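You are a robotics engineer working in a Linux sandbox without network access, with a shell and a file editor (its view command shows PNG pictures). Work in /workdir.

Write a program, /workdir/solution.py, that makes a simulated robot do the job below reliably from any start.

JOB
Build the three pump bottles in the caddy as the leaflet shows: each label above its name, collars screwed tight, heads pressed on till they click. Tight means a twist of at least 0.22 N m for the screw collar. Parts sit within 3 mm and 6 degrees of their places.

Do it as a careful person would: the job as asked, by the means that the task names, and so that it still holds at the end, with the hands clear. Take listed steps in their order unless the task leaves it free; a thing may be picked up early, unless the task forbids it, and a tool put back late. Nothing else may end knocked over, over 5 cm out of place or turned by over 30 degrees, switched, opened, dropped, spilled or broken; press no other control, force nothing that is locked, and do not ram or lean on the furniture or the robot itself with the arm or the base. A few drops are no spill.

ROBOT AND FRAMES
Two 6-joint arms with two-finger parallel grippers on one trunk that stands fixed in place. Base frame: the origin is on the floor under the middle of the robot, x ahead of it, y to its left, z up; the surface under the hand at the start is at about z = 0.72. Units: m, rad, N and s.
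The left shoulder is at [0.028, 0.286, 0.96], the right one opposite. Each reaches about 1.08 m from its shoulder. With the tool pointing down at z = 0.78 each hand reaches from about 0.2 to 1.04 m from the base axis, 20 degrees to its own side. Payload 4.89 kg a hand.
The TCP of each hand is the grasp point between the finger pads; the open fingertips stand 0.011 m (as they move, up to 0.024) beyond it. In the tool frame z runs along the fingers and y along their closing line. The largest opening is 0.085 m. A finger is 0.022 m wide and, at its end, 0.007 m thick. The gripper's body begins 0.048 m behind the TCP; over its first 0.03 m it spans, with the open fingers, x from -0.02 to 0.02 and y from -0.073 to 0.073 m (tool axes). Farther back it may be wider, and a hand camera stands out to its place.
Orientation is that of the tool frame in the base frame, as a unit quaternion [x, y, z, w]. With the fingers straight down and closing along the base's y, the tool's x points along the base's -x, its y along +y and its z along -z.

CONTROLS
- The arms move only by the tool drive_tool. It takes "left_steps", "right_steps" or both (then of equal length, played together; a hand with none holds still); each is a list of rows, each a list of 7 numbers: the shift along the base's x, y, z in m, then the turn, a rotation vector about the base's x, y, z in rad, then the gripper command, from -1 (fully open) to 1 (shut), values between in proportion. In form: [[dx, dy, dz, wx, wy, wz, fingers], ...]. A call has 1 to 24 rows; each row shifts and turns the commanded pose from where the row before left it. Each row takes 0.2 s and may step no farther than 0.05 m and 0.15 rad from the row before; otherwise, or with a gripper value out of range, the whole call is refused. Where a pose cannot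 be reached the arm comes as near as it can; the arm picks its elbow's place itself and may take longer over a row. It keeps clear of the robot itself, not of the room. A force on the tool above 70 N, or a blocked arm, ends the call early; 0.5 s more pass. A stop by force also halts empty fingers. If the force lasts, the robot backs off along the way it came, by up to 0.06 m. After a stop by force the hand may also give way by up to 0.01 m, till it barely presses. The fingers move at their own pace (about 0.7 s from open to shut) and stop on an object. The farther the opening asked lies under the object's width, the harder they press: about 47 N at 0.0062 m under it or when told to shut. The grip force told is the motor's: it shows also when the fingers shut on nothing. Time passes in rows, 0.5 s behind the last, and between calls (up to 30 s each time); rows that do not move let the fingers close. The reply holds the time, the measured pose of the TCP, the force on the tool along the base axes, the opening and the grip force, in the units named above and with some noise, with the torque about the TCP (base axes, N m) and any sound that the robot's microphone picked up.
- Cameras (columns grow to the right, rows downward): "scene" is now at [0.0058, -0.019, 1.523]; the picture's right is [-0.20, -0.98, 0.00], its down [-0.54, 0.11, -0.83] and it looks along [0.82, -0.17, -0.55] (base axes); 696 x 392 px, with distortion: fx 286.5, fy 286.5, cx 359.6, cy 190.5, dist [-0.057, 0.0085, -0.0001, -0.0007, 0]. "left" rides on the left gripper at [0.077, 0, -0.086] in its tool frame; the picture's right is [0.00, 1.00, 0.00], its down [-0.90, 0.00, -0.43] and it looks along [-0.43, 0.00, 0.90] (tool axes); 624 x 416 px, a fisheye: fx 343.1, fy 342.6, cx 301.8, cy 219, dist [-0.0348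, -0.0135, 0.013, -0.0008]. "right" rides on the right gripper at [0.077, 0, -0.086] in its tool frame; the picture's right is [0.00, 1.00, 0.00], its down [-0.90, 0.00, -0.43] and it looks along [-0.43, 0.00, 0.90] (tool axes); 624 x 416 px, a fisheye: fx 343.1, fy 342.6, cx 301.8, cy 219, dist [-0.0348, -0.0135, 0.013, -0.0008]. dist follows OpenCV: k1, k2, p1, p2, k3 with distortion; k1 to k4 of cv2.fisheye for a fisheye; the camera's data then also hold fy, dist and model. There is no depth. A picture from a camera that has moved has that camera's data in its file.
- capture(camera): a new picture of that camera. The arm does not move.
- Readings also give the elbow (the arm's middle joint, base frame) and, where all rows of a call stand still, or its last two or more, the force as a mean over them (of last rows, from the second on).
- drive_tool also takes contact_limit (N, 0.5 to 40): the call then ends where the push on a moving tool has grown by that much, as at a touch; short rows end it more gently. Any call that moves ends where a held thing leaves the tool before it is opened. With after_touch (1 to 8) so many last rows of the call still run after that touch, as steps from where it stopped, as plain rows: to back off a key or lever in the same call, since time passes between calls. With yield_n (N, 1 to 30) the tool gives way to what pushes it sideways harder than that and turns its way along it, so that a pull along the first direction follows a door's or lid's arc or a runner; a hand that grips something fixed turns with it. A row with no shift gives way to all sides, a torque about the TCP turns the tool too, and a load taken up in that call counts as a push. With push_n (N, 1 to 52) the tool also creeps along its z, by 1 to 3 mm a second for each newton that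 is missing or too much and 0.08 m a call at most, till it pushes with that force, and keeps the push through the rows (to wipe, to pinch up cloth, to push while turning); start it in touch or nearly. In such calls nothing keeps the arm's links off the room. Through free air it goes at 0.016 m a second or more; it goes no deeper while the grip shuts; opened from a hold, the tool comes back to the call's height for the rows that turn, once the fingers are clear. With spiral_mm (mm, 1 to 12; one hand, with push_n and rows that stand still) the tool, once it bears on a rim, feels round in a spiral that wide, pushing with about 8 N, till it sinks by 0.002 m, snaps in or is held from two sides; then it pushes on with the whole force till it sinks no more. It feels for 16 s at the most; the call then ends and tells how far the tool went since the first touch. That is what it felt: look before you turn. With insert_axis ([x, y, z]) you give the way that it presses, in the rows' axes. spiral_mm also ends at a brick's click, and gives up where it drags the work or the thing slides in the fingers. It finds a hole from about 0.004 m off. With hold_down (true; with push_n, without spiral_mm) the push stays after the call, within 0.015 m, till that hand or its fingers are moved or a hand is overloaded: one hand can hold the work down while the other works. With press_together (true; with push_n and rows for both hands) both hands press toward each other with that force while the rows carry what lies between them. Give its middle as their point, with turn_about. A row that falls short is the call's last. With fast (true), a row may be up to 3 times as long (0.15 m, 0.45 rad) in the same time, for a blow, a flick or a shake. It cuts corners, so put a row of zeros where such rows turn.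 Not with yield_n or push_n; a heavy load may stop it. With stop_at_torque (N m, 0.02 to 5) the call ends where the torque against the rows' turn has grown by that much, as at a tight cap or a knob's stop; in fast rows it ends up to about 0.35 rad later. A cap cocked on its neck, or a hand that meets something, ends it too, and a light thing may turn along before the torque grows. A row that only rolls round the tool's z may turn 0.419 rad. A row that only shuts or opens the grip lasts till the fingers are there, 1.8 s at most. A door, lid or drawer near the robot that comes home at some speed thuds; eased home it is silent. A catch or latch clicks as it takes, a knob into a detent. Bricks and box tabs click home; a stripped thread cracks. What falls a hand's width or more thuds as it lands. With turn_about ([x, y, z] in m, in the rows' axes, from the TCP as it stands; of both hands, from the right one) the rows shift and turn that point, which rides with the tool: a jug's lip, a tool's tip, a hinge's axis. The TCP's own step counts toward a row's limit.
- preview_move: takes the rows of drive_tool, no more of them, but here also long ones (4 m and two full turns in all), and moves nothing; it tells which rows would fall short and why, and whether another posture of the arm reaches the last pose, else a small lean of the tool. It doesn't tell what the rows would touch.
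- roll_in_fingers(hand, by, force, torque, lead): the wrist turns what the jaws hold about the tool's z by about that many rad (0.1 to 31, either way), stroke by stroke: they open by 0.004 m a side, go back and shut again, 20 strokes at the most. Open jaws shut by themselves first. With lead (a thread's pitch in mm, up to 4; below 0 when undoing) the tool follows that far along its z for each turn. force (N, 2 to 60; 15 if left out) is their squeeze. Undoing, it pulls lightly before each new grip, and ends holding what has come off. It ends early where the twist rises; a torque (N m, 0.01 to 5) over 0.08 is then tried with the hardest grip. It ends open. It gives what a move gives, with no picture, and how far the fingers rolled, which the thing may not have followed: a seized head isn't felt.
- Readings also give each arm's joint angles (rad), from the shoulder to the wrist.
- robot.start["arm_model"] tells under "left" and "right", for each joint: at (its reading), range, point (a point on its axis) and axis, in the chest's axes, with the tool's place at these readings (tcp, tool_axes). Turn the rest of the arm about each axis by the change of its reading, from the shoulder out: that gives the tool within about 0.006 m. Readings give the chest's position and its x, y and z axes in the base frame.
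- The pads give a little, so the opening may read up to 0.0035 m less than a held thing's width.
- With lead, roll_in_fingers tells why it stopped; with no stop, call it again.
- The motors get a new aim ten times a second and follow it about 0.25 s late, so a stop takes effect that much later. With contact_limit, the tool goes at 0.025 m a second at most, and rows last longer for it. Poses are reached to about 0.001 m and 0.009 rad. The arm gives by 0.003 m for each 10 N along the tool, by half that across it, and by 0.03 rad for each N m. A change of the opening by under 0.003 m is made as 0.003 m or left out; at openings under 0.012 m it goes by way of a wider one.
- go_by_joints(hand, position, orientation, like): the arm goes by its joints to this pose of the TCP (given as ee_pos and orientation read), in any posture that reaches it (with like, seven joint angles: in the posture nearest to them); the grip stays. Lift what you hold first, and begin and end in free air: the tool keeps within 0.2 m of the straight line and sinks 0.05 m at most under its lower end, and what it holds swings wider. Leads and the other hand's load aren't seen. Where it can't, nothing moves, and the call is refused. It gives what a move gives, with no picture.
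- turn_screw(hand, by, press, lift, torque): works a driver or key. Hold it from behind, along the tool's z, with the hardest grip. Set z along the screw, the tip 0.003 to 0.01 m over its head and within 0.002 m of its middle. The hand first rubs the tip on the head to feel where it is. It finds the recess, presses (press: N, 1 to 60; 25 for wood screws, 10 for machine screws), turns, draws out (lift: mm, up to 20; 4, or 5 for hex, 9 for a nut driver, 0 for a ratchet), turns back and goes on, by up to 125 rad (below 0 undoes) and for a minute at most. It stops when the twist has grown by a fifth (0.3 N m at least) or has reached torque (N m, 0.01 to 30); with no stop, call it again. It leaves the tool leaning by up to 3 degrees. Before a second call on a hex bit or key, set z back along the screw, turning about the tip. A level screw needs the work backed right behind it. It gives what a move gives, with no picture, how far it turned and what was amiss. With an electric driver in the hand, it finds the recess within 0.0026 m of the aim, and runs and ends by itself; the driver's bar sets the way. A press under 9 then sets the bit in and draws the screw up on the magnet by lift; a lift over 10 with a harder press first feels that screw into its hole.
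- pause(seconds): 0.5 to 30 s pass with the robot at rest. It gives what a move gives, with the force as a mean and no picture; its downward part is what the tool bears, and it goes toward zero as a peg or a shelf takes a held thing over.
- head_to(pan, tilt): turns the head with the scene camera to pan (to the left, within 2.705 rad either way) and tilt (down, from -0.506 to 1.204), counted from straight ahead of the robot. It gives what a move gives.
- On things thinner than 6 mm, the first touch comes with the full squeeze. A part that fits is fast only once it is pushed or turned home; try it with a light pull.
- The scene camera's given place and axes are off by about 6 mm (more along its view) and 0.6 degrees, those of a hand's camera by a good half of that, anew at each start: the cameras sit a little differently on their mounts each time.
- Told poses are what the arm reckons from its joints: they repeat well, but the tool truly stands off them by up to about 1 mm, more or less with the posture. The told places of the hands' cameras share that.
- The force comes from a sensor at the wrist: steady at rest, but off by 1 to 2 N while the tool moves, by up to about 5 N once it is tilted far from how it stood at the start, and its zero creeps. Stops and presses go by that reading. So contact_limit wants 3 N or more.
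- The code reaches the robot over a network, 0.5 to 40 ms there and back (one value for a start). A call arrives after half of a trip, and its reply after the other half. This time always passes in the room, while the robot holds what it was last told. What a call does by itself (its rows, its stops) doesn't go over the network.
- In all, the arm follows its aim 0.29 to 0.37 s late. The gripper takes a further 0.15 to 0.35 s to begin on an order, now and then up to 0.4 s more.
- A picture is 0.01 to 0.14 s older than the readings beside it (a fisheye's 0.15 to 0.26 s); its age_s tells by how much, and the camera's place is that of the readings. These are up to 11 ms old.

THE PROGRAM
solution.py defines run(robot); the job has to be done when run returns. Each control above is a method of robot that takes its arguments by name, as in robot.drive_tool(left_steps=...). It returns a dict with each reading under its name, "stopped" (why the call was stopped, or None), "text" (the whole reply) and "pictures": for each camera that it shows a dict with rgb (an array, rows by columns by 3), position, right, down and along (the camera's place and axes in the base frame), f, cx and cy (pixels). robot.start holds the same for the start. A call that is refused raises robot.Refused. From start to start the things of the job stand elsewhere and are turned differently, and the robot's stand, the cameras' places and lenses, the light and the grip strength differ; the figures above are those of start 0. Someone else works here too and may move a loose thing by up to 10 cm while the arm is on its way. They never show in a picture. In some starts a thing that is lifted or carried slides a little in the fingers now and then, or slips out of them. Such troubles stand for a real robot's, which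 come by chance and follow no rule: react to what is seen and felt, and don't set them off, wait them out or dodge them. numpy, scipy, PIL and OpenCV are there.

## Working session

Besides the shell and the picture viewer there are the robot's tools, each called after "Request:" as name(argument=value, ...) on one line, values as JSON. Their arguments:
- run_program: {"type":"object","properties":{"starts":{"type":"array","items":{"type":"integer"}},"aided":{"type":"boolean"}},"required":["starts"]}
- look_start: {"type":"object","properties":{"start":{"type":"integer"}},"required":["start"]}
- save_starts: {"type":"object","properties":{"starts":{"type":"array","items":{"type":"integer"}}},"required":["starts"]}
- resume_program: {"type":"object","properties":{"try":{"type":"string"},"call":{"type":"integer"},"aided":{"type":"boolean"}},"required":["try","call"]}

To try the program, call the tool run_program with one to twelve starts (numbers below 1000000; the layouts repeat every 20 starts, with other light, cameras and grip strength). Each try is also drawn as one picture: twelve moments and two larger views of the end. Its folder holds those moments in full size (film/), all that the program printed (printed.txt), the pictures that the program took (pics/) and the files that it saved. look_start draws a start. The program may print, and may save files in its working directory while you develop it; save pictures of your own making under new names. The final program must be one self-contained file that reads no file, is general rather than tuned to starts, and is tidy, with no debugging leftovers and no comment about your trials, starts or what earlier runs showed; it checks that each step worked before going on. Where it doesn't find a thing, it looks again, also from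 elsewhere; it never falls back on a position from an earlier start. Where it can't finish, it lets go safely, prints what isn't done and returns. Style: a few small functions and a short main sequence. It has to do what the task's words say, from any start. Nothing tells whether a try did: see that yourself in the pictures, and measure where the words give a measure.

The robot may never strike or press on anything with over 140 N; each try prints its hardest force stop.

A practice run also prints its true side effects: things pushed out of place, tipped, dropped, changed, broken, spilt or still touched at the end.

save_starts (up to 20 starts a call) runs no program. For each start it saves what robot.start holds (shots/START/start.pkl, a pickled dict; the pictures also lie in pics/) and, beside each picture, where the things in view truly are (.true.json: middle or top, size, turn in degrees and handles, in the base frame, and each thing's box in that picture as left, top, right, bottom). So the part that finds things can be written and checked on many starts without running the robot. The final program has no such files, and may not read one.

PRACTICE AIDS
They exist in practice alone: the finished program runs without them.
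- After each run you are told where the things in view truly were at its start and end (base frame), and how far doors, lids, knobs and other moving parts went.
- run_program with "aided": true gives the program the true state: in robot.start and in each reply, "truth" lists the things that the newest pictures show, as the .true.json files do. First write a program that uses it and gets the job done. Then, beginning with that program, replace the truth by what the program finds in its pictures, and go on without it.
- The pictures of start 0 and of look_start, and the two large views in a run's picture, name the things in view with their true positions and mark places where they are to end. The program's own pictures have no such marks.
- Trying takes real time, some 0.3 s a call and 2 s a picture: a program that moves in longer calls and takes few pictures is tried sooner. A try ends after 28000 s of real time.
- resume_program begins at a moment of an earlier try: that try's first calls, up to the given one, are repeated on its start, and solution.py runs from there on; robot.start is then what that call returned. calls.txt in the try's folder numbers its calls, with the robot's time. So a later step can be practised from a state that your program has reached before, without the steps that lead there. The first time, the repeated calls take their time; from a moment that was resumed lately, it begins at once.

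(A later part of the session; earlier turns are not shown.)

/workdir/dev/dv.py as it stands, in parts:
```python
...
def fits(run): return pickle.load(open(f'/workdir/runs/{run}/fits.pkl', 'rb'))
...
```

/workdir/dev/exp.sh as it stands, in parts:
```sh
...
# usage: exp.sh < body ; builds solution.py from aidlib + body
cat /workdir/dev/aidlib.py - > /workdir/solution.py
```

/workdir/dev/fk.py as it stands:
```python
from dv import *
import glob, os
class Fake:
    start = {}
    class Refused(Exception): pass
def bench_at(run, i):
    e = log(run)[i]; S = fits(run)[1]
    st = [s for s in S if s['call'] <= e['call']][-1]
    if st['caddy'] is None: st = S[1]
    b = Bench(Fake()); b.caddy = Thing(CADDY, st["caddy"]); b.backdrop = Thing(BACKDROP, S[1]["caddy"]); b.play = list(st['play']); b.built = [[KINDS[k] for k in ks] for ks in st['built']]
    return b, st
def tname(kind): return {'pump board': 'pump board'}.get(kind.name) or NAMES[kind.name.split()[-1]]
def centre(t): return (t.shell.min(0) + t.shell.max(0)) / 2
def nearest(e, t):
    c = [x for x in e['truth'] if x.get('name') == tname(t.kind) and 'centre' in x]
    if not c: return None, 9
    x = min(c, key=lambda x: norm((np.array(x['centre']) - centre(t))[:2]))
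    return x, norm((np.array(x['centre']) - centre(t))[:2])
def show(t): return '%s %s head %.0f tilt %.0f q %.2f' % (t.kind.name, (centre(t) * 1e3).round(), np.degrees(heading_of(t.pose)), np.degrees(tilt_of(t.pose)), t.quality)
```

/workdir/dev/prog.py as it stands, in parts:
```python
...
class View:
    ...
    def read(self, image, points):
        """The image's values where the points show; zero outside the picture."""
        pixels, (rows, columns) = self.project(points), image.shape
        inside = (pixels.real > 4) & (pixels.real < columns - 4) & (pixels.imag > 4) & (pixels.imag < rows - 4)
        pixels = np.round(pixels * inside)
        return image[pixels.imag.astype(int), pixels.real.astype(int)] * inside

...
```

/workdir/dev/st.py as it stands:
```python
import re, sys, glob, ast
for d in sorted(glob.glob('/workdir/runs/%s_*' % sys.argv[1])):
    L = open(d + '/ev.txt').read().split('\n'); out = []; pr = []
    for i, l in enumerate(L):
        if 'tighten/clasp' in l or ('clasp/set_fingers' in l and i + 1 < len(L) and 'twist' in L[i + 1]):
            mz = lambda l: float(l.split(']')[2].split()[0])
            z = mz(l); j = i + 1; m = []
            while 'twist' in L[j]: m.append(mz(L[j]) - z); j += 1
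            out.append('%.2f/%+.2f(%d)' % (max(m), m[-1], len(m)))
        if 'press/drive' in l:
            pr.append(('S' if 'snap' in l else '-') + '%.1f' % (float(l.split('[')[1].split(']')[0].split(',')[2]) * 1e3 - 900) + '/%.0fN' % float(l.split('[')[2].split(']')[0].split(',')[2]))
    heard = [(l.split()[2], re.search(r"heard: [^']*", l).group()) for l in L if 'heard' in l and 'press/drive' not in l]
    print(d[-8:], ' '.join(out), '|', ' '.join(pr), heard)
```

```bash
cd /workdir; sed -i "s/if 'press\/drive' in l:/if 'press\/drive' in l and l[0].isdigit():/" dev/st.py; python dev/st.py 025 | tail -4 | cut -c1-120; awk 'length>120' dev/prog.py | wc -l; awk 'length>130' dev/prog.py | wc -l; awk 'length>140' dev/prog.py | wc -l; python -m pyflakes dev/prog.py 2>&1 | head; python -m black --version 2>&1 | head -1
grep -c "PLAN" runs/025_*/ev.txt | tr '\n' ' '; grep -h "stopped" runs/025_*/ev.txt | grep -v "touch\|twist at the wrist" | cut -c1-250 | head; grep -h "see_load" runs/025_*/ev.txt | awk '{print $5,$6=="bottle"?"b":"", $(NF-1)}' | awk '{k=$1; if (NF==3) k="bottle"; if(!(k in m)||$NF<m[k])m[k]=$NF} END{for(k in m)print k,m[k]}'
```

```text
start108 0.38/-0.01(24) 0.36/+0.00(40) 0.36/-0.03(107) | S17.7/2N -16.8/48N S17.1/48N -17.1/49N [('bring/feel/drive', 'h
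start109 0.39/+0.00(45) 0.39/+0.01(40) 0.39/-0.02(141) | -16.6/49N -16.7/47N -16.5/48N [('bring/feel/drive', 'heard: sna
start110 0.37/-0.01(63) 0.36/+0.00(21) 0.38/+0.00(19) | -17.2/48N -17.4/47N S17.2/47N [('bring/feel/drive', 'heard: snap
start111 0.38/-0.01(25) 0.37/+0.01(19) 0.40/+0.00(13) | S17.5/47N S17.4/47N S17.5/49N []
46
17
2
python3.13: No module named pyflakes
python3.13: No module named black
runs/025_start100/ev.txt:12 runs/025_start101/ev.txt:12 runs/025_start102/ev.txt:12 runs/025_start103/ev.txt:12 runs/025_start104/ev.txt:12 runs/025_start105/ev.txt:13 runs/025_start106/ev.txt:12 runs/025_start107/ev.txt:12 runs/025_start108/ev.txt:12 runs/025_start109/ev.txt:12 runs/025_start110/ev.txt:13 runs/025_start111/ev.txt:13 73 112.4 put/feel/drive l 13 [0.7389, 0.0439, 0.8188] 0.0501 [-0.8, 0.4, 1.0] 0.01 ['stopped in row 13 (left hand): the force on the tool changed by as much as was asked; the commanded pose now l']
111 171.8 put/feel/drive l 13 [0.7397, -0.03, 0.8234] 0.0501 [-1.0, 1.1, 0.3] 0.01 ['stopped in row 13 (left hand): the force on the tool changed by as much as was asked; the commanded pose now l']
148 226.8 put/feel/drive l 13 [0.7398, -0.1044, 0.8181] 0.0501 [-1.3, 0.2, 0.2] 0.01 ['stopped in row 13 (left hand): the force on the tool changed by as much as was asked; the commanded pose now l']
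187 289.9 put/feel/drive r 6 [0.7394, 0.0437, 0.8735] 0.014 [0.1, -0.3, 0.4] 0.02 ['stopped in row 6 (right hand): the force on the tool changed by as much as was asked; the commanded pose now l']
221 345.4 put/feel/drive r 6 [0.7398, -0.0299, 0.8726] 0.014 [-0.1, -0.3, 0.5] 0.02 ['stopped in row 6 (right hand): the force on the tool changed by as much as was asked; the commanded pose now l']
258 404.5 put/feel/drive r 6 [0.7406, -0.1046, 0.8729] 0.014 [0.7, 0.1, 0.8] 0.02 ['stopped in row 6 (right hand): the force on the tool changed by as much as was asked; the commanded pose now l']
295 456.5 put/feel/drive l 15 [0.7394, 0.0439, 0.8645] 0.0347 [-1.2, -0.1, 0.4] 0.01 ['stopped in row 15 (left hand): the force on the tool changed by as much as was asked; the commanded pose now l']
373 621.6 put/feel/drive l 15 [0.7386, -0.0298, 0.8654] 0.0347 [-0.2, 0.5, -0.1] 0.01 ['stopped in row 15 (left hand): the force on the tool changed by as much as was asked; the commanded pose now l']
456 792.2 put/feel/drive l 15 [0.7405, -0.1045, 0.8647] 0.0347 [0.6, -0.3, 0.1] 0.0 ['stopped in row 15 (left hand): the force on the tool changed by as much as was asked; the commanded pose now l']
526 963.1 put/feel/drive r 9 [0.7328, 0.0436, 0.9114] 0.0241 [-0.7, -0.9, 0.2] 0.09 ['stopped in row 8 (right hand): the force on the tool changed by as much as was asked; the commanded pose now l']
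pump 0.49
head 0.57
bottle 0.55
collar 0.52
```

```bash
cd /workdir/dev; cat > qs.py <<'EOF'
from fk import *
from collections import defaultdict
Q = defaultdict(list)
for d in sorted(glob.glob('/workdir/runs/%s_*' % sys.argv[1])):
    run = os.path.basename(d); seen = set()
    for f in fits(run)[0]:
        key = (f['by'], f['fn'], f['kind'].split()[-1])
        if f['by'] == 'hover':
            if f['pic'] in seen: continue
            seen.add(f['pic'])
        Q[key].append((round(float(f['q']), 2), run[-3:], f['pic']))
for k in sorted(Q): v = sorted(Q[k]); print(k, len(v), 'median', v[len(v) // 2][0], 'lowest', v[:4])
EOF
python qs.py 025
```

```text
('calibrate', 'track', 'caddy') 168 median 0.87 lowest [(0.78, '111', 4), (0.79, '110', 4), (0.8, '107', 4), (0.8, '107', 8)]
('examine', 'identify', 'bottle') 36 median 0.69 lowest [(0.62, '111', 11), (0.62, '111', 18), (0.64, '107', 11), (0.65, '107', 19)]
('examine', 'identify', 'collar') 38 median 0.74 lowest [(0.65, '104', 73), (0.68, '107', 75), (0.69, '110', 77), (0.7, '102', 72)]
('examine', 'identify', 'head') 37 median 0.62 lowest [(0.55, '107', 93), (0.56, '103', 80), (0.56, '103', 89), (0.58, '107', 102)]
('examine', 'identify', 'pump') 36 median 0.61 lowest [(0.52, '107', 48), (0.53, '108', 34), (0.53, '110', 47), (0.54, '109', 39)]
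('find_caddy', 'search', 'caddy') 33 median 0.58 lowest [(0.54, '101', 0), (0.54, '108', 0), (0.55, '100', 0), (0.55, '106', 0)]
('hover', 'relocate', 'bottle') 36 median 0.63 lowest [(0.53, '107', 20), (0.54, '107', 12), (0.56, '100', 19), (0.57, '104', 12)]
('hover', 'relocate', 'collar') 38 median 0.65 lowest [(0.14, '111', 64), (0.56, '107', 76), (0.6, '111', 68), (0.61, '110', 78)]
('hover', 'relocate', 'head') 37 median 0.68 lowest [(0.59, '103', 99), (0.61, '105', 90), (0.61, '107', 85), (0.61, '107', 103)]
('hover', 'relocate', 'pump') 36 median 0.61 lowest [(0.52, '107', 35), (0.52, '108', 42), (0.53, '108', 49), (0.54, '110', 48)]
('inspect', 'track', 'bottle') 36 median 0.7 lowest [(0.63, '107', 17), (0.64, '100', 16), (0.64, '104', 16), (0.65, '102', 16)]
('inspect', 'track', 'collar') 74 median 0.73 lowest [(0.25, '110', 66), (0.25, '111', 65), (0.56, '108', 71), (0.6, '108', 60)]
('inspect', 'track', 'head') 73 median 0.64 lowest [(0.14, '105', 92), (0.58, '107', 107), (0.6, '103', 94), (0.6, '107', 98)]
('inspect', 'track', 'pump') 36 median 0.54 lowest [(0.48, '107', 39), (0.5, '107', 53), (0.5, '110', 38), (0.51, '100', 45)]
('locate', 'track', 'bottle') 479 median 0.69 lowest [(0.57, '110', 57), (0.58, '107', 79), (0.58, '110', 81), (0.59, '107', 78)]
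('locate', 'track', 'caddy') 595 median 0.63 lowest [(0.51, '111', 29), (0.52, '108', 71), (0.52, '111', 30), (0.53, '106', 76)]
('pick', 'relocate', 'bottle') 36 median 0.59 lowest [(0.54, '100', 13), (0.55, '106', 13), (0.55, '107', 13), (0.55, '111', 13)]
('pick', 'relocate', 'collar') 37 median 0.6 lowest [(0.14, '110', 65), (0.52, '108', 57), (0.54, '108', 66), (0.54, '110', 56)]
('pick', 'relocate', 'head') 37 median 0.62 lowest [(0.15, '105', 91), (0.52, '103', 100), (0.54, '110', 106), (0.56, '105', 96)]
('pick', 'relocate', 'pump') 36 median 0.53 lowest [(0.29, '107', 43), (0.31, '107', 50), (0.33, '108', 50), (0.4, '101', 49)]
('see_load', 'track', 'bottle') 80 median 0.61 lowest [(0.55, '104', 22), (0.56, '104', 28), (0.56, '106', 14), (0.57, '103', 22)]
('see_load', 'track', 'collar') 74 median 0.66 lowest [(0.52, '108', 58), (0.55, '108', 59), (0.57, '108', 67), (0.58, '108', 68)]
('see_load', 'track', 'head') 74 median 0.63 lowest [(0.57, '101', 93), (0.57, '107', 106), (0.58, '111', 107), (0.59, '107', 87)]
('see_load', 'track', 'pump') 75 median 0.6 lowest [(0.49, '107', 51), (0.5, '107', 44), (0.5, '107', 52), (0.51, '107', 37)]
('survey', 'search', 'board') 85 median 0.78 lowest [(0.64, '107', 33), (0.65, '101', 9), (0.65, '103', 31), (0.65, '104', 32)]
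('survey', 'search', 'bottle') 72 median 0.65 lowest [(0.54, '107', 10), (0.54, '111', 17), (0.55, '111', 10), (0.57, '107', 18)]
('survey', 'search', 'collar') 184 median 0.79 lowest [(0.65, '107', 54), (0.66, '107', 26), (0.67, '107', 18), (0.67, '107', 74)]
('survey', 'search', 'head') 222 median 0.68 lowest [(0.45, '103', 61), (0.47, '103', 17), (0.47, '103', 24), (0.5, '103', 10)]
('survey', 'search', 'pump') 126 median 0.61 lowest [(0.45, '104', 24), (0.45, '107', 10), (0.45, '108', 10), (0.46, '106', 10)]
```

```bash
cd /workdir; for s in 108 109 106; do python - <<EOF
L = open('runs/025_start$s/ev.txt').read().split('\n')
for i, l in enumerate(L):
    if ' tighten ' in l and 'rolled' in l:
        print($s, l[:170]); j = i + 1; m = []
        while 'twist' not in L[j]: j += 1
        while 'twist' in L[j]: m.append(L[j].split(']')[2].split()[0]); j += 1
        print('    ', ' '.join(m[::max(1, len(m) // 24)]), '|', ' '.join(m[-6:]))
EOF
done
```

```text
108 320 560.8 tighten l 0 [0.7393, -0.0587, 0.8571] 0.052 [-0.1, 0.1, -0.4] 0.0 ['fingers rolled: 15.83', 'strokes: 8', 'stopped: the twist at the wrist rose to the torque as
     0.0 0.01 0.01 0.01 0.03 0.03 0.03 0.06 0.16 0.21 0.29 0.24 0.23 0.25 0.32 0.25 0.22 0.34 0.28 0.35 0.28 0.23 0.38 -0.01 | 0.28 0.35 0.28 0.23 0.38 -0.01
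108 394 708.1 tighten l 0 [0.7396, -0.1326, 0.8589] 0.0516 [0.1, 0.4, -0.2] 0.0 ['fingers rolled: 15.708', 'strokes: 6']
     0.0 0.05 0.07 0.06 0.07 0.11 0.09 0.1 0.08 0.1 0.12 0.09 0.15 0.14 0.16 0.12 0.15 0.2 0.16 0.17 0.22 0.17 0.18 0.25 0.2 0.17 0.26 0.27 0.22 0.19 0.23 0.2 0.18 0.28 0.23 0.33 0.27 0.25 0.35 -0.01 | 0.23 0.33 0.27 0.25 0.35 -0.01
108 502 883.7 tighten r 0 [0.7401, -0.2073, 0.8582] 0.0516 [-0.9, -1.1, 0.4] -0.02 ['fingers rolled: 15.184', 'strokes: 6']
     0.02 0.01 0.0 0.01 0.0 0.01 0.01 0.02 0.0 0.01 0.01 0.01 0.01 0.01 0.01 0.0 0.02 0.02 0.04 0.09 0.13 0.15 0.18 0.18 0.28 0.28 0.21 | 0.23 0.33 0.26 0.21 0.35 -0.04
109 308 529.6 tighten l 0 [0.7398, -0.0563, 0.8598] 0.052 [-0.3, 0.1, 0.1] -0.01 ['fingers rolled: 15.708', 'strokes: 6']
     0.05 0.05 0.05 0.06 0.06 0.06 0.07 0.09 0.13 0.1 0.13 0.13 0.11 0.14 0.17 0.16 0.14 0.17 0.18 0.19 0.19 0.21 0.22 0.2 0.26 0.2 0.26 0.24 0.2 0.29 0.22 0.27 0.34 0.26 0.22 0.35 0.27 0.23 0.36 0.3 0.24 0.36 0.3 0.4 0.01 | 0.3 0.24 0.36 0.3 0.4 0.01
109 405 698.5 tighten l 0 [0.7393, -0.131, 0.8601] 0.052 [0.0, 0.4, -0.4] 0.02 ['fingers rolled: 15.708', 'strokes: 6']
     0.04 0.05 0.07 0.06 0.07 0.06 0.1 0.07 0.1 0.11 0.08 0.14 0.11 0.14 0.14 0.16 0.18 0.13 0.17 0.17 0.18 0.2 0.2 0.22 0.24 0.18 0.22 0.24 0.26 0.29 0.22 0.19 0.34 0.25 0.21 0.24 0.33 0.27 0.39 0.01 | 0.21 0.24 0.33 0.27 0.39 0.01
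109 515 873.7 tighten r 0 [0.7397, -0.2043, 0.8587] 0.0516 [0.0, 0.9, 0.4] 0.02 ['fingers rolled: 15.01', 'strokes: 6']
     0.04 0.04 0.04 0.04 0.05 0.04 0.05 0.05 0.06 0.04 0.07 0.07 0.06 0.05 0.05 0.08 0.06 0.06 0.06 0.08 0.09 0.15 0.13 0.26 0.26 0.23 0.26 0.29 0.0 | 0.29 0.24 0.28 0.22 0.41 0.0
106 305 548.3 tighten l 0 [0.6399, 0.0942, 0.8595] 0.052 [0.0, 0.2, 0.1] 0.0 ['fingers rolled: 15.656', 'strokes: 8', 'stopped: the twist at the wrist rose to the torque aske
     0.01 0.02 0.02 0.01 0.01 0.03 0.03 0.02 0.03 0.03 0.02 0.26 0.35 0.27 0.22 0.37 0.29 0.25 0.39 0.01 | 0.22 0.37 0.29 0.25 0.39 0.01
106 376 690.4 tighten l 0 [0.6401, 0.0203, 0.8589] 0.0516 [-0.2, -0.3, -0.4] 0.01 ['fingers rolled: 15.533', 'strokes: 6']
     0.04 0.04 0.05 0.04 0.04 0.05 0.05 0.03 0.04 0.04 0.04 0.03 0.05 0.06 0.09 0.1 0.11 0.12 0.13 0.17 0.17 0.18 0.22 0.17 0.24 0.21 0.28 0.17 0.29 0.18 0.32 0.2 0.25 0.33 0.37 | 0.25 0.2 0.33 0.26 0.37 -0.01
106 496 899.0 tighten l 0 [0.6399, -0.0535, 0.8588] 0.052 [0.1, -0.5, -0.4] 0.0 ['fingers rolled: 15.813', 'strokes: 8', 'stopped: the twist at the wrist rose to the torque a
     0.01 0.01 0.02 0.01 0.0 0.0 0.01 0.01 0.01 0.03 0.04 0.09 0.19 0.17 0.2 0.23 0.3 0.21 0.25 0.33 0.26 0.21 0.36 0.0 | 0.25 0.33 0.26 0.21 0.36 0.0
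```

```bash
cd /workdir; grep -n "twist\|release" runs/025_start109/ev.txt | sed -n '44,52p' | cut -c1-120; grep -n "twist" runs/025_start109/ev.txt | awk -F'[: ]' '{print $2}' | tr '\n' ' ' | cut -c1-400; echo; sed -n '350,356p' runs/025_start109/calls.txt | cut -c1-150
cat > solution.py <<'EOF'
import numpy as np
from scipy.spatial.transform import Rotation
def run(robot):
    def yaw(r):
        m = Rotation.from_quat(r['left_orientation']).as_matrix(); return np.arctan2(-m[0, 1], m[1, 1])
    def turn(a, n=1):
        return robot.drive_tool(left_steps=[[0, 0, 0, 0, 0, a / n, 1]] * n)
    def hold(r, ts=(1, 1, 2, 4, 8)):
        return ' '.join(['%.2f' % r['left_moment'][2]] + ['%.2f' % robot.pause(seconds=t)['left_moment'][2] for t in ts])
    def truth():
        T = robot.capture(camera='scene')['truth'] + robot.capture(camera='left')['truth']
        return sorted({(t['name'][-6:], t['yaw']) for t in T if 'centre' in t and (abs(t['centre'][1] + 0.056) < 0.01 and t['centre'][2] > .78 or 'caddy' in t['name'])})
    print('start', robot.start['left_moment'], '%.3f' % yaw(robot.start), truth())
    for a in (-0.03, -0.024, -0.012, -0.012, -0.012, -0.012, -0.012):
        r = turn(a); print('%.3f' % yaw(r), hold(r), truth())
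    for k in range(9):
        r = turn(0.024); print('back %.3f' % yaw(r), hold(r, (1, 1, 2, 4)), truth())
EOF
```

```text
398:348 570.0 tighten/twist/drive l 1 [0.7407, -0.0564, 0.8586] 0.0348 [-0.5, 0.8, -0.1] 0.27 
399:349 570.8 tighten/twist/drive l 1 [0.7407, -0.0564, 0.8586] 0.0348 [-0.5, 1.1, -0.3] 0.23 
400:350 571.7 tighten/twist/drive l 1 [0.7407, -0.0566, 0.8586] 0.0348 [-0.6, 0.1, 0.2] 0.36 
401:351 572.5 tighten/twist/drive l 1 [0.7407, -0.0567, 0.8586] 0.0348 [-0.9, -0.3, -0.1] 0.3 
402:352 573.4 tighten/twist/drive l 1 [0.7407, -0.0567, 0.8586] 0.0348 [-0.8, -0.3, 0.1] 0.24 
403:353 574.3 tighten/twist/drive l 1 [0.7405, -0.0564, 0.8586] 0.0348 [-1.0, 0.5, -0.5] 0.36 
404:354 575.1 tighten/twist/drive l 1 [0.7405, -0.0564, 0.8586] 0.0348 [-1.0, 0.5, -0.4] 0.3 
405:355 576.0 tighten/twist/drive l 1 [0.7405, -0.0565, 0.8586] 0.0348 [-0.3, 0.0, -0.3] 0.4 
406:356 577.0 tighten/twist/drive l 2 [0.7404, -0.0565, 0.8586] 0.0348 [-0.7, 0.2, -0.1] 0.01 
312 313 314 315 316 317 318 319 320 321 322 323 324 325 326 327 328 329 330 331 332 333 334 335 336 337 338 339 340 341 342 343 344 345 346 347 348 349 350 351 352 353 354 355 356 409 410 411 412 413 414 415 416 417 418 419 420 421 422 423 424 425 426 427 428 429 430 431 432 433 434 435 436 437 438 439 440 441 442 443 444 445 446 447 448 520 521 522 523 524 525 526 527 528 529 530 531 532 533 534 

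350 571.7 s drive_tool
351 572.5 s drive_tool
352 573.4 s drive_tool
353 574.3 s drive_tool
354 575.1 s drive_tool
355 576.0 s drive_tool
356 577.0 s drive_tool
```

Request:
resume_program(try="025_start109", call=356, aided=true)

```text
start 109: the program ran to its end; ended at 811 s after 121 calls; force stops 0; side effects: caddy collar1 is still touched; picture: runs/026_start109/film.png
truly, at the start (base frame, m): shower caddy middle [0.74, -0.13, 0.742], turned -90.0 degrees; refill bottle middle [0.805, 0.043, 0.785], turned -90.0 degrees; dip tube pump middle [0.805, -0.314, 0.805], turned -90.0 degrees; refill bottle middle [0.805, 0.189, 0.785], turned -90.0 degrees; dip tube pump middle [0.805, -0.376, 0.805], turned -90.0 degrees; refill bottle middle [0.805, 0.116, 0.785], turned -90.0 degrees; dip tube pump middle [0.805, -0.438, 0.805], turned -90.0 degrees; screw collar middle [0.71, 0.178, 0.738], turned -90.0 degrees; pump head middle [0.708, -0.314, 0.739], turned -90.0 degrees; screw collar middle [0.71, 0.116, 0.738], turned -90.0 degrees; pump head middle [0.708, -0.376, 0.739], turned -90.0 degrees; screw collar middle [0.71, 0.054, 0.738], turned -90.0 degrees; pump head middle [0.708, -0.438, 0.739], turned -90.0 degrees; pump board middle [0.76, -0.376, 0.778], turned -90.0 degrees; bottle board middle [0.76, 0.116, 0.724], turned -90.0 degrees
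truly, at the end (base frame, m): shower caddy middle [0.74, -0.13, 0.742], turned -90.0 degrees; refill bottle middle [0.74, -0.056, 0.789], turned -87.0 degrees; dip tube pump middle [0.739, -0.056, 0.813], turned -93.0 degrees; refill bottle middle [0.74, -0.13, 0.788], turned -90.0 degrees; dip tube pump middle [0.74, -0.131, 0.813], turned -90.0 degrees; refill bottle middle [0.74, -0.205, 0.788], turned -90.0 degrees; dip tube pump middle [0.74, -0.205, 0.813], turned -88.0 degrees; screw collar middle [0.71, 0.178, 0.738], turned -90.0 degrees; pump head middle [0.708, -0.314, 0.739], turned -90.0 degrees; screw collar middle [0.74, -0.056, 0.842], turned 90.0 degrees; pump head middle [0.708, -0.376, 0.739], turned -90.0 degrees; screw collar middle [0.71, 0.054, 0.738], turned -90.0 degrees; pump head middle [0.708, -0.438, 0.739], turned -90.0 degrees; bottle board middle [0.76, 0.116, 0.724], turned -90.0 degrees; shower set leaflet middle [1.066, -0.131, 0.853], turned -89.0 degrees; pump board middle [0.76, -0.376, 0.778], turned -90.0 degrees
start [-0.04, -0.01, 0.01] -0.152 [(' caddy', -90.0), ('bottle', -90.0), ('collar', 83.0), ('e pump', -96.0)]
-0.178 0.03 0.02 0.01 0.01 0.02 0.01 [(' caddy', -90.0), ('bottle', -92.0), ('collar', 82.0), ('e pump', -98.0)]
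-0.198 0.23 0.19 0.17 0.16 0.15 0.13 [(' caddy', -90.0), ('bottle', -93.0), ('collar', 80.0), ('e pump', -99.0)]
-0.204 0.22 0.18 0.21 0.18 0.16 0.13 [(' caddy', -90.0), ('bottle', -93.0), ('collar', 80.0), ('e pump', -99.0)]
-0.214 0.40 0.27 0.22 0.19 0.17 0.15 [(' caddy', -90.0), ('bottle', -93.0), ('collar', 79.0), ('e pump', -100.0)]
-0.226 0.42 0.28 0.23 0.19 0.18 0.15 [(' caddy', -90.0), ('bottle', -93.0), ('collar', 79.0), ('e pump', -100.0)]
-0.239 0.41 0.31 0.23 0.20 0.19 0.16 [(' caddy', -90.0), ('bottle', -93.0), ('collar', 78.0), ('e pump', -100.0)]
-0.251 0.43 0.31 0.25 0.22 0.19 0.17 [(' caddy', -90.0), ('bottle', -93.0), ('collar', 77.0), ('e pump', -101.0)]
back -0.243 -0.02 -0.02 -0.01 -0.02 -0.01 [(' caddy', -90.0), ('bottle', -92.0), ('collar', 78.0), ('e pump', -100.0)]
back -0.214 -0.01 0.00 -0.01 -0.01 0.00 [(' caddy', -90.0), ('bottle', -90.0), ('collar', 80.0), ('e pump', -98.0)]
back -0.194 -0.02 -0.02 -0.02 -0.01 -0.01 [(' caddy', -90.0), ('bottle', -89.0), ('collar', 81.0), ('e pump', -97.0)]
back -0.166 -0.03 -0.04 -0.03 -0.03 -0.04 [(' caddy', -90.0), ('bottle', -88.0), ('collar', 83.0), ('e pump', -95.0)]
back -0.158 -0.38 -0.22 -0.13 -0.08 -0.05 [(' caddy', -90.0), ('bottle', -87.0), ('collar', 84.0), ('e pump', -95.0)]
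back -0.132 -0.36 -0.19 -0.11 -0.07 -0.06 [(' caddy', -90.0), ('bottle', -87.0), ('collar', 85.0), ('e pump', -94.0)]
back -0.106 -0.30 -0.15 -0.10 -0.06 -0.04 [(' caddy', -90.0), ('bottle', -87.0), ('collar', 87.0), ('e pump', -94.0)]
back -0.078 -0.24 -0.12 -0.07 -0.05 -0.02 [(' caddy', -90.0), ('bottle', -87.0), ('collar', 88.0), ('e pump', -93.0)]
back -0.052 -0.17 -0.06 -0.05 -0.02 -0.02 [(' caddy', -90.0), ('bottle', -87.0), ('collar', 90.0), ('e pump', -93.0)]
```

```bash
cd /workdir; grep -il "crack" runs/*/ev.txt runs/*/printed.txt 2>/dev/null | head
cat > solution.py <<'EOF'
import numpy as np
from scipy.spatial.transform import Rotation
def run(robot):
    def yaw(r):
        m = Rotation.from_quat(r['left_orientation']).as_matrix(); return np.arctan2(-m[0, 1], m[1, 1])
    def heard(r):
        for l in r['text'].split('\n'):
            if 'heard' in l: print('   ', l)
        return r
    def turn(a, n=1):
        return heard(robot.drive_tool(left_steps=[[0, 0, 0, 0, 0, a / n, 1]] * n))
    def hold(r, ts):
        out = ['%.2f' % r['left_moment'][2]]
        for t in ts:
            r = heard(robot.pause(seconds=t)); out.append('%.2f' % r['left_moment'][2])
        return ' '.join(out) + ' yaw %.4f fz %.1f' % (yaw(r), r['left_ft_force'][2])
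    def truth():
        T = robot.capture(camera='left')['truth']
        return sorted({(t['name'][-3:], int(t['yaw'])) for t in T if 'centre' in t and (abs(t['centre'][1] + 0.056) < 0.015 and t['centre'][2] > .78 or 'caddy' in t['name'])})
    turn(-0.054, 2)
    for k in range(66):
        r = turn(-0.012)
        if k % 3 == 2: print('%.4f' % yaw(r), hold(r, (1, 1, 2, 4, 8, 8)), truth())
        else: hold(r, (1.5,))
EOF
```

```text
(no output)
```

Request:
resume_program(try="025_start109", call=356, aided=true)

```text
start 109: the program ran to its end; ended at 1318 s after 265 calls; force stops 0; side effects: caddy collar1 is still touched; picture: runs/027_start109/film.png
truly, at the start (base frame, m): shower caddy middle [0.74, -0.13, 0.742], turned -90.0 degrees; refill bottle middle [0.805, 0.043, 0.785], turned -90.0 degrees; dip tube pump middle [0.805, -0.314, 0.805], turned -90.0 degrees; refill bottle middle [0.805, 0.189, 0.785], turned -90.0 degrees; dip tube pump middle [0.805, -0.376, 0.805], turned -90.0 degrees; refill bottle middle [0.805, 0.116, 0.785], turned -90.0 degrees; dip tube pump middle [0.805, -0.438, 0.805], turned -90.0 degrees; screw collar middle [0.71, 0.178, 0.738], turned -90.0 degrees; pump head middle [0.708, -0.314, 0.739], turned -90.0 degrees; screw collar middle [0.71, 0.116, 0.738], turned -90.0 degrees; pump head middle [0.708, -0.376, 0.739], turned -90.0 degrees; screw collar middle [0.71, 0.054, 0.738], turned -90.0 degrees; pump head middle [0.708, -0.438, 0.739], turned -90.0 degrees; pump board middle [0.76, -0.376, 0.778], turned -90.0 degrees; bottle board middle [0.76, 0.116, 0.724], turned -90.0 degrees
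truly, at the end (base frame, m): shower caddy middle [0.74, -0.13, 0.742], turned -91.0 degrees; refill bottle middle [0.741, -0.056, 0.789], turned -94.0 degrees; dip tube pump middle [0.74, -0.056, 0.813], turned -109.0 degrees; refill bottle middle [0.74, -0.13, 0.788], turned -91.0 degrees; dip tube pump middle [0.739, -0.131, 0.813], turned -91.0 degrees; refill bottle middle [0.739, -0.205, 0.788], turned -91.0 degrees; dip tube pump middle [0.739, -0.205, 0.813], turned -89.0 degrees; screw collar middle [0.71, 0.178, 0.738], turned -90.0 degrees; pump head middle [0.708, -0.314, 0.739], turned -90.0 degrees; screw collar middle [0.741, -0.056, 0.842], turned 52.0 degrees; pump head middle [0.708, -0.376, 0.739], turned -90.0 degrees; screw collar middle [0.71, 0.054, 0.738], turned -90.0 degrees; pump head middle [0.708, -0.438, 0.739], turned -90.0 degrees; bottle board middle [0.76, 0.116, 0.724], turned -90.0 degrees; shower set leaflet middle [1.066, -0.131, 0.853], turned -89.0 degrees; pump board middle [0.76, -0.376, 0.778], turned -90.0 degrees
.33 0.26 0.24 0.21 0.19 0.16 yaw -0.2747 fz -0.2 [('ddy', -90), ('lar', 77), ('tle', -93), ('ump', -101)]
-0.2991 0.46 0.33 0.29 0.26 0.23 0.20 0.17 yaw -0.3093 fz -0.1 [('ddy', -90), ('lar', 76), ('tle', -93), ('ump', -101)]
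-0.3296 0.47 0.36 0.32 0.27 0.26 0.22 0.18 yaw -0.3395 fz 0.0 [('ddy', -90), ('lar', 74), ('tle', -93), ('ump', -102)]
-0.3701 0.42 0.34 0.31 0.28 0.26 0.22 0.20 yaw -0.3763 fz -0.1 [('ddy', -90), ('lar', 73), ('tle', -93), ('ump', -102)]
-0.4046 0.41 0.35 0.32 0.29 0.28 0.24 0.21 yaw -0.4128 fz -0.3 [('ddy', -90), ('lar', 73), ('tle', -93), ('ump', -103)]
-0.4434 0.38 0.33 0.31 0.29 0.27 0.23 0.19 yaw -0.4478 fz 0.2 [('ddy', -90), ('lar', 72), ('tle', -93), ('ump', -103)]
-0.4827 0.33 0.29 0.29 0.27 0.26 0.21 0.17 yaw -0.4890 fz -0.5 [('ddy', -90), ('lar', 72), ('tle', -93), ('ump', -103)]
-0.5220 0.24 0.23 0.22 0.21 0.18 0.15 0.13 yaw -0.5258 fz -0.4 [('ddy', -90), ('lar', 72), ('tle', -93), ('ump', -103)]
-0.5511 0.48 0.40 0.35 0.32 0.29 0.26 0.22 yaw -0.5593 fz -0.7 [('ddy', -90), ('lar', 71), ('tle', -93), ('ump', -103)]
-0.5841 0.51 0.42 0.39 0.34 0.33 0.29 0.25 yaw -0.5904 fz -0.6 [('ddy', -90), ('lar', 70), ('tle', -93), ('ump', -104)]
-0.6201 0.58 0.47 0.43 0.37 0.35 0.30 0.28 yaw -0.6302 fz -0.5 [('ddy', -90), ('lar', 69), ('tle', -93), ('ump', -104)]
-0.6536 0.63 0.51 0.46 0.40 0.38 0.34 0.32 yaw -0.6644 fz -0.3 [('ddy', -90), ('lar', 67), ('tle', -93), ('ump', -105)]
-0.6834 0.74 0.58 0.50 0.44 0.41 0.38 0.35 yaw -0.6960 fz -0.5 [('ddy', -90), ('lar', 66), ('tle', -93), ('ump', -105)]
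-0.7213 0.73 0.61 0.52 0.46 0.44 0.41 0.36 yaw -0.7321 fz -0.5 [('ddy', -91), ('lar', 64), ('tle', -93), ('ump', -106)]
-0.7562 0.74 0.63 0.55 0.49 0.45 0.43 0.40 yaw -0.7670 fz -0.2 [('ddy', -91), ('lar', 62), ('tle', -93), ('ump', -106)]
-0.7885 0.76 0.69 0.61 0.52 0.48 0.46 0.44 yaw -0.8037 fz -0.2 [('ddy', -91), ('lar', 60), ('tle', -93), ('ump', -107)]
-0.8297 0.87 0.73 0.63 0.56 0.52 0.49 0.48 yaw -0.8405 fz -0.2 [('ddy', -91), ('lar', 59), ('tle', -94), ('ump', -107)]
-0.8602 0.78 0.73 0.63 0.57 0.55 0.52 0.49 yaw -0.8736 fz 0.0 [('ddy', -91), ('lar', 57), ('tle', -94), ('ump', -108)]
-0.8978 0.81 0.74 0.67 0.61 0.58 0.55 0.54 yaw -0.9067 fz 0.3 [('ddy', -91), ('lar', 55), ('tle', -94), ('ump', -108)]
-0.9353 0.98 0.82 0.73 0.66 0.61 0.58 0.55 yaw -0.9470 fz 0.2 [('ddy', -91), ('lar', 54), ('tle', -94), ('ump', -109)]
-0.9693 1.01 0.85 0.75 0.68 0.64 0.61 0.57 yaw -0.9827 fz 0.0 [('ddy', -91), ('lar', 52), ('tle', -94), ('ump', -109)]
```

```bash
cd /workdir
python - <<'EOF'
s = open('/workdir/solution.py').read()
s = s[:s.index("    turn(-0.054, 2)")] + """    for k in range(60):
        r = turn(-0.024, 2)
        if k % 5 == 4: print('%.4f' % yaw(r), hold(r, (1, 3, 10)), truth())
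        else: hold(r, (2,))
"""
open('/workdir/solution.py', 'w').write(s)
EOF
tail -3 runs/027_start109/calls.txt
```

```text
619 1309.1 s pause
620 1317.6 s pause
621 1317.6 s capture
```

Request:
resume_program(try="027_start109", call=621, aided=true)

```text
start 109: the program ran to its end; ended at 1689 s after 156 calls; force stops 0; side effects: caddy collar1 is still touched; picture: runs/028_start109/film.png
truly, at the start (base frame, m): shower caddy middle [0.74, -0.13, 0.742], turned -90.0 degrees; refill bottle middle [0.805, 0.043, 0.785], turned -90.0 degrees; dip tube pump middle [0.805, -0.314, 0.805], turned -90.0 degrees; refill bottle middle [0.805, 0.189, 0.785], turned -90.0 degrees; dip tube pump middle [0.805, -0.376, 0.805], turned -90.0 degrees; refill bottle middle [0.805, 0.116, 0.785], turned -90.0 degrees; dip tube pump middle [0.805, -0.438, 0.805], turned -90.0 degrees; screw collar middle [0.71, 0.178, 0.738], turned -90.0 degrees; pump head middle [0.708, -0.314, 0.739], turned -90.0 degrees; screw collar middle [0.71, 0.116, 0.738], turned -90.0 degrees; pump head middle [0.708, -0.376, 0.739], turned -90.0 degrees; screw collar middle [0.71, 0.054, 0.738], turned -90.0 degrees; pump head middle [0.708, -0.438, 0.739], turned -90.0 degrees; pump board middle [0.76, -0.376, 0.778], turned -90.0 degrees; bottle board middle [0.76, 0.116, 0.724], turned -90.0 degrees
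truly, at the end (base frame, m): shower caddy middle [0.739, -0.13, 0.742], turned -92.0 degrees; refill bottle middle [0.742, -0.056, 0.789], turned -95.0 degrees; dip tube pump middle [0.741, -0.056, 0.814], turned -111.0 degrees; refill bottle middle [0.739, -0.131, 0.788], turned -92.0 degrees; dip tube pump middle [0.739, -0.131, 0.813], turned -92.0 degrees; refill bottle middle [0.737, -0.205, 0.788], turned -92.0 degrees; dip tube pump middle [0.737, -0.205, 0.813], turned -90.0 degrees; screw collar middle [0.71, 0.178, 0.738], turned -90.0 degrees; pump head middle [0.708, -0.314, 0.739], turned -90.0 degrees; screw collar middle [0.741, -0.056, 0.843], turned 46.0 degrees; pump head middle [0.708, -0.376, 0.739], turned -90.0 degrees; screw collar middle [0.71, 0.054, 0.738], turned -90.0 degrees; pump head middle [0.708, -0.438, 0.739], turned -90.0 degrees; bottle board middle [0.76, 0.116, 0.724], turned -90.0 degrees; shower set leaflet middle [1.066, -0.131, 0.853], turned -89.0 degrees; pump board middle [0.76, -0.376, 0.778], turned -90.0 degrees
-1.0956 0.68 0.67 0.64 0.57 yaw -1.1011 fz -0.2 [('ddy', -91), ('lar', 50), ('tle', -94), ('ump', -110)]
-1.2226 0.55 0.55 0.51 0.46 yaw -1.2254 fz -0.5 [('ddy', -91), ('lar', 50), ('tle', -94), ('ump', -110)]
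-1.3426 0.39 0.37 0.36 0.31 yaw -1.3470 fz 0.2 [('ddy', -91), ('lar', 50), ('tle', -94), ('ump', -110)]
-1.4632 0.55 0.54 0.51 0.46 yaw -1.4647 fz -0.1 [('ddy', -91), ('lar', 50), ('tle', -94), ('ump', -110)]
-1.5764 0.86 0.80 0.72 0.66 yaw -1.5821 fz 0.2 [('ddy', -91), ('lar', 48), ('tle', -94), ('ump', -110)]
-1.7052 0.65 0.61 0.58 0.53 yaw -1.7081 fz 0.1 [('ddy', -91), ('lar', 48), ('tle', -94), ('ump', -110)]
-1.8246 0.51 0.49 0.47 0.42 yaw -1.8262 fz -0.1 [('ddy', -91), ('lar', 48), ('tle', -94), ('ump', -110)]
-1.9506 0.27 0.28 0.26 0.21 yaw -1.9534 fz -0.4 [('ddy', -91), ('lar', 48), ('tle', -94), ('ump', -110)]
-2.0577 0.75 0.73 0.69 0.64 yaw -2.0638 fz -0.3 [('ddy', -91), ('lar', 48), ('tle', -94), ('ump', -111)]
-2.1767 0.76 0.75 0.71 0.66 yaw -2.1830 fz -0.6 [('ddy', -92), ('lar', 46), ('tle', -95), ('ump', -111)]
-2.3029 0.60 0.59 0.56 0.50 yaw -2.3037 fz -0.5 [('ddy', -92), ('lar', 46), ('tle', -95), ('ump', -111)]
-2.4311 0.42 0.40 0.39 0.33 yaw -2.4329 fz -0.5 [('ddy', -92), ('lar', 46), ('tle', -95), ('ump', -111)]
```

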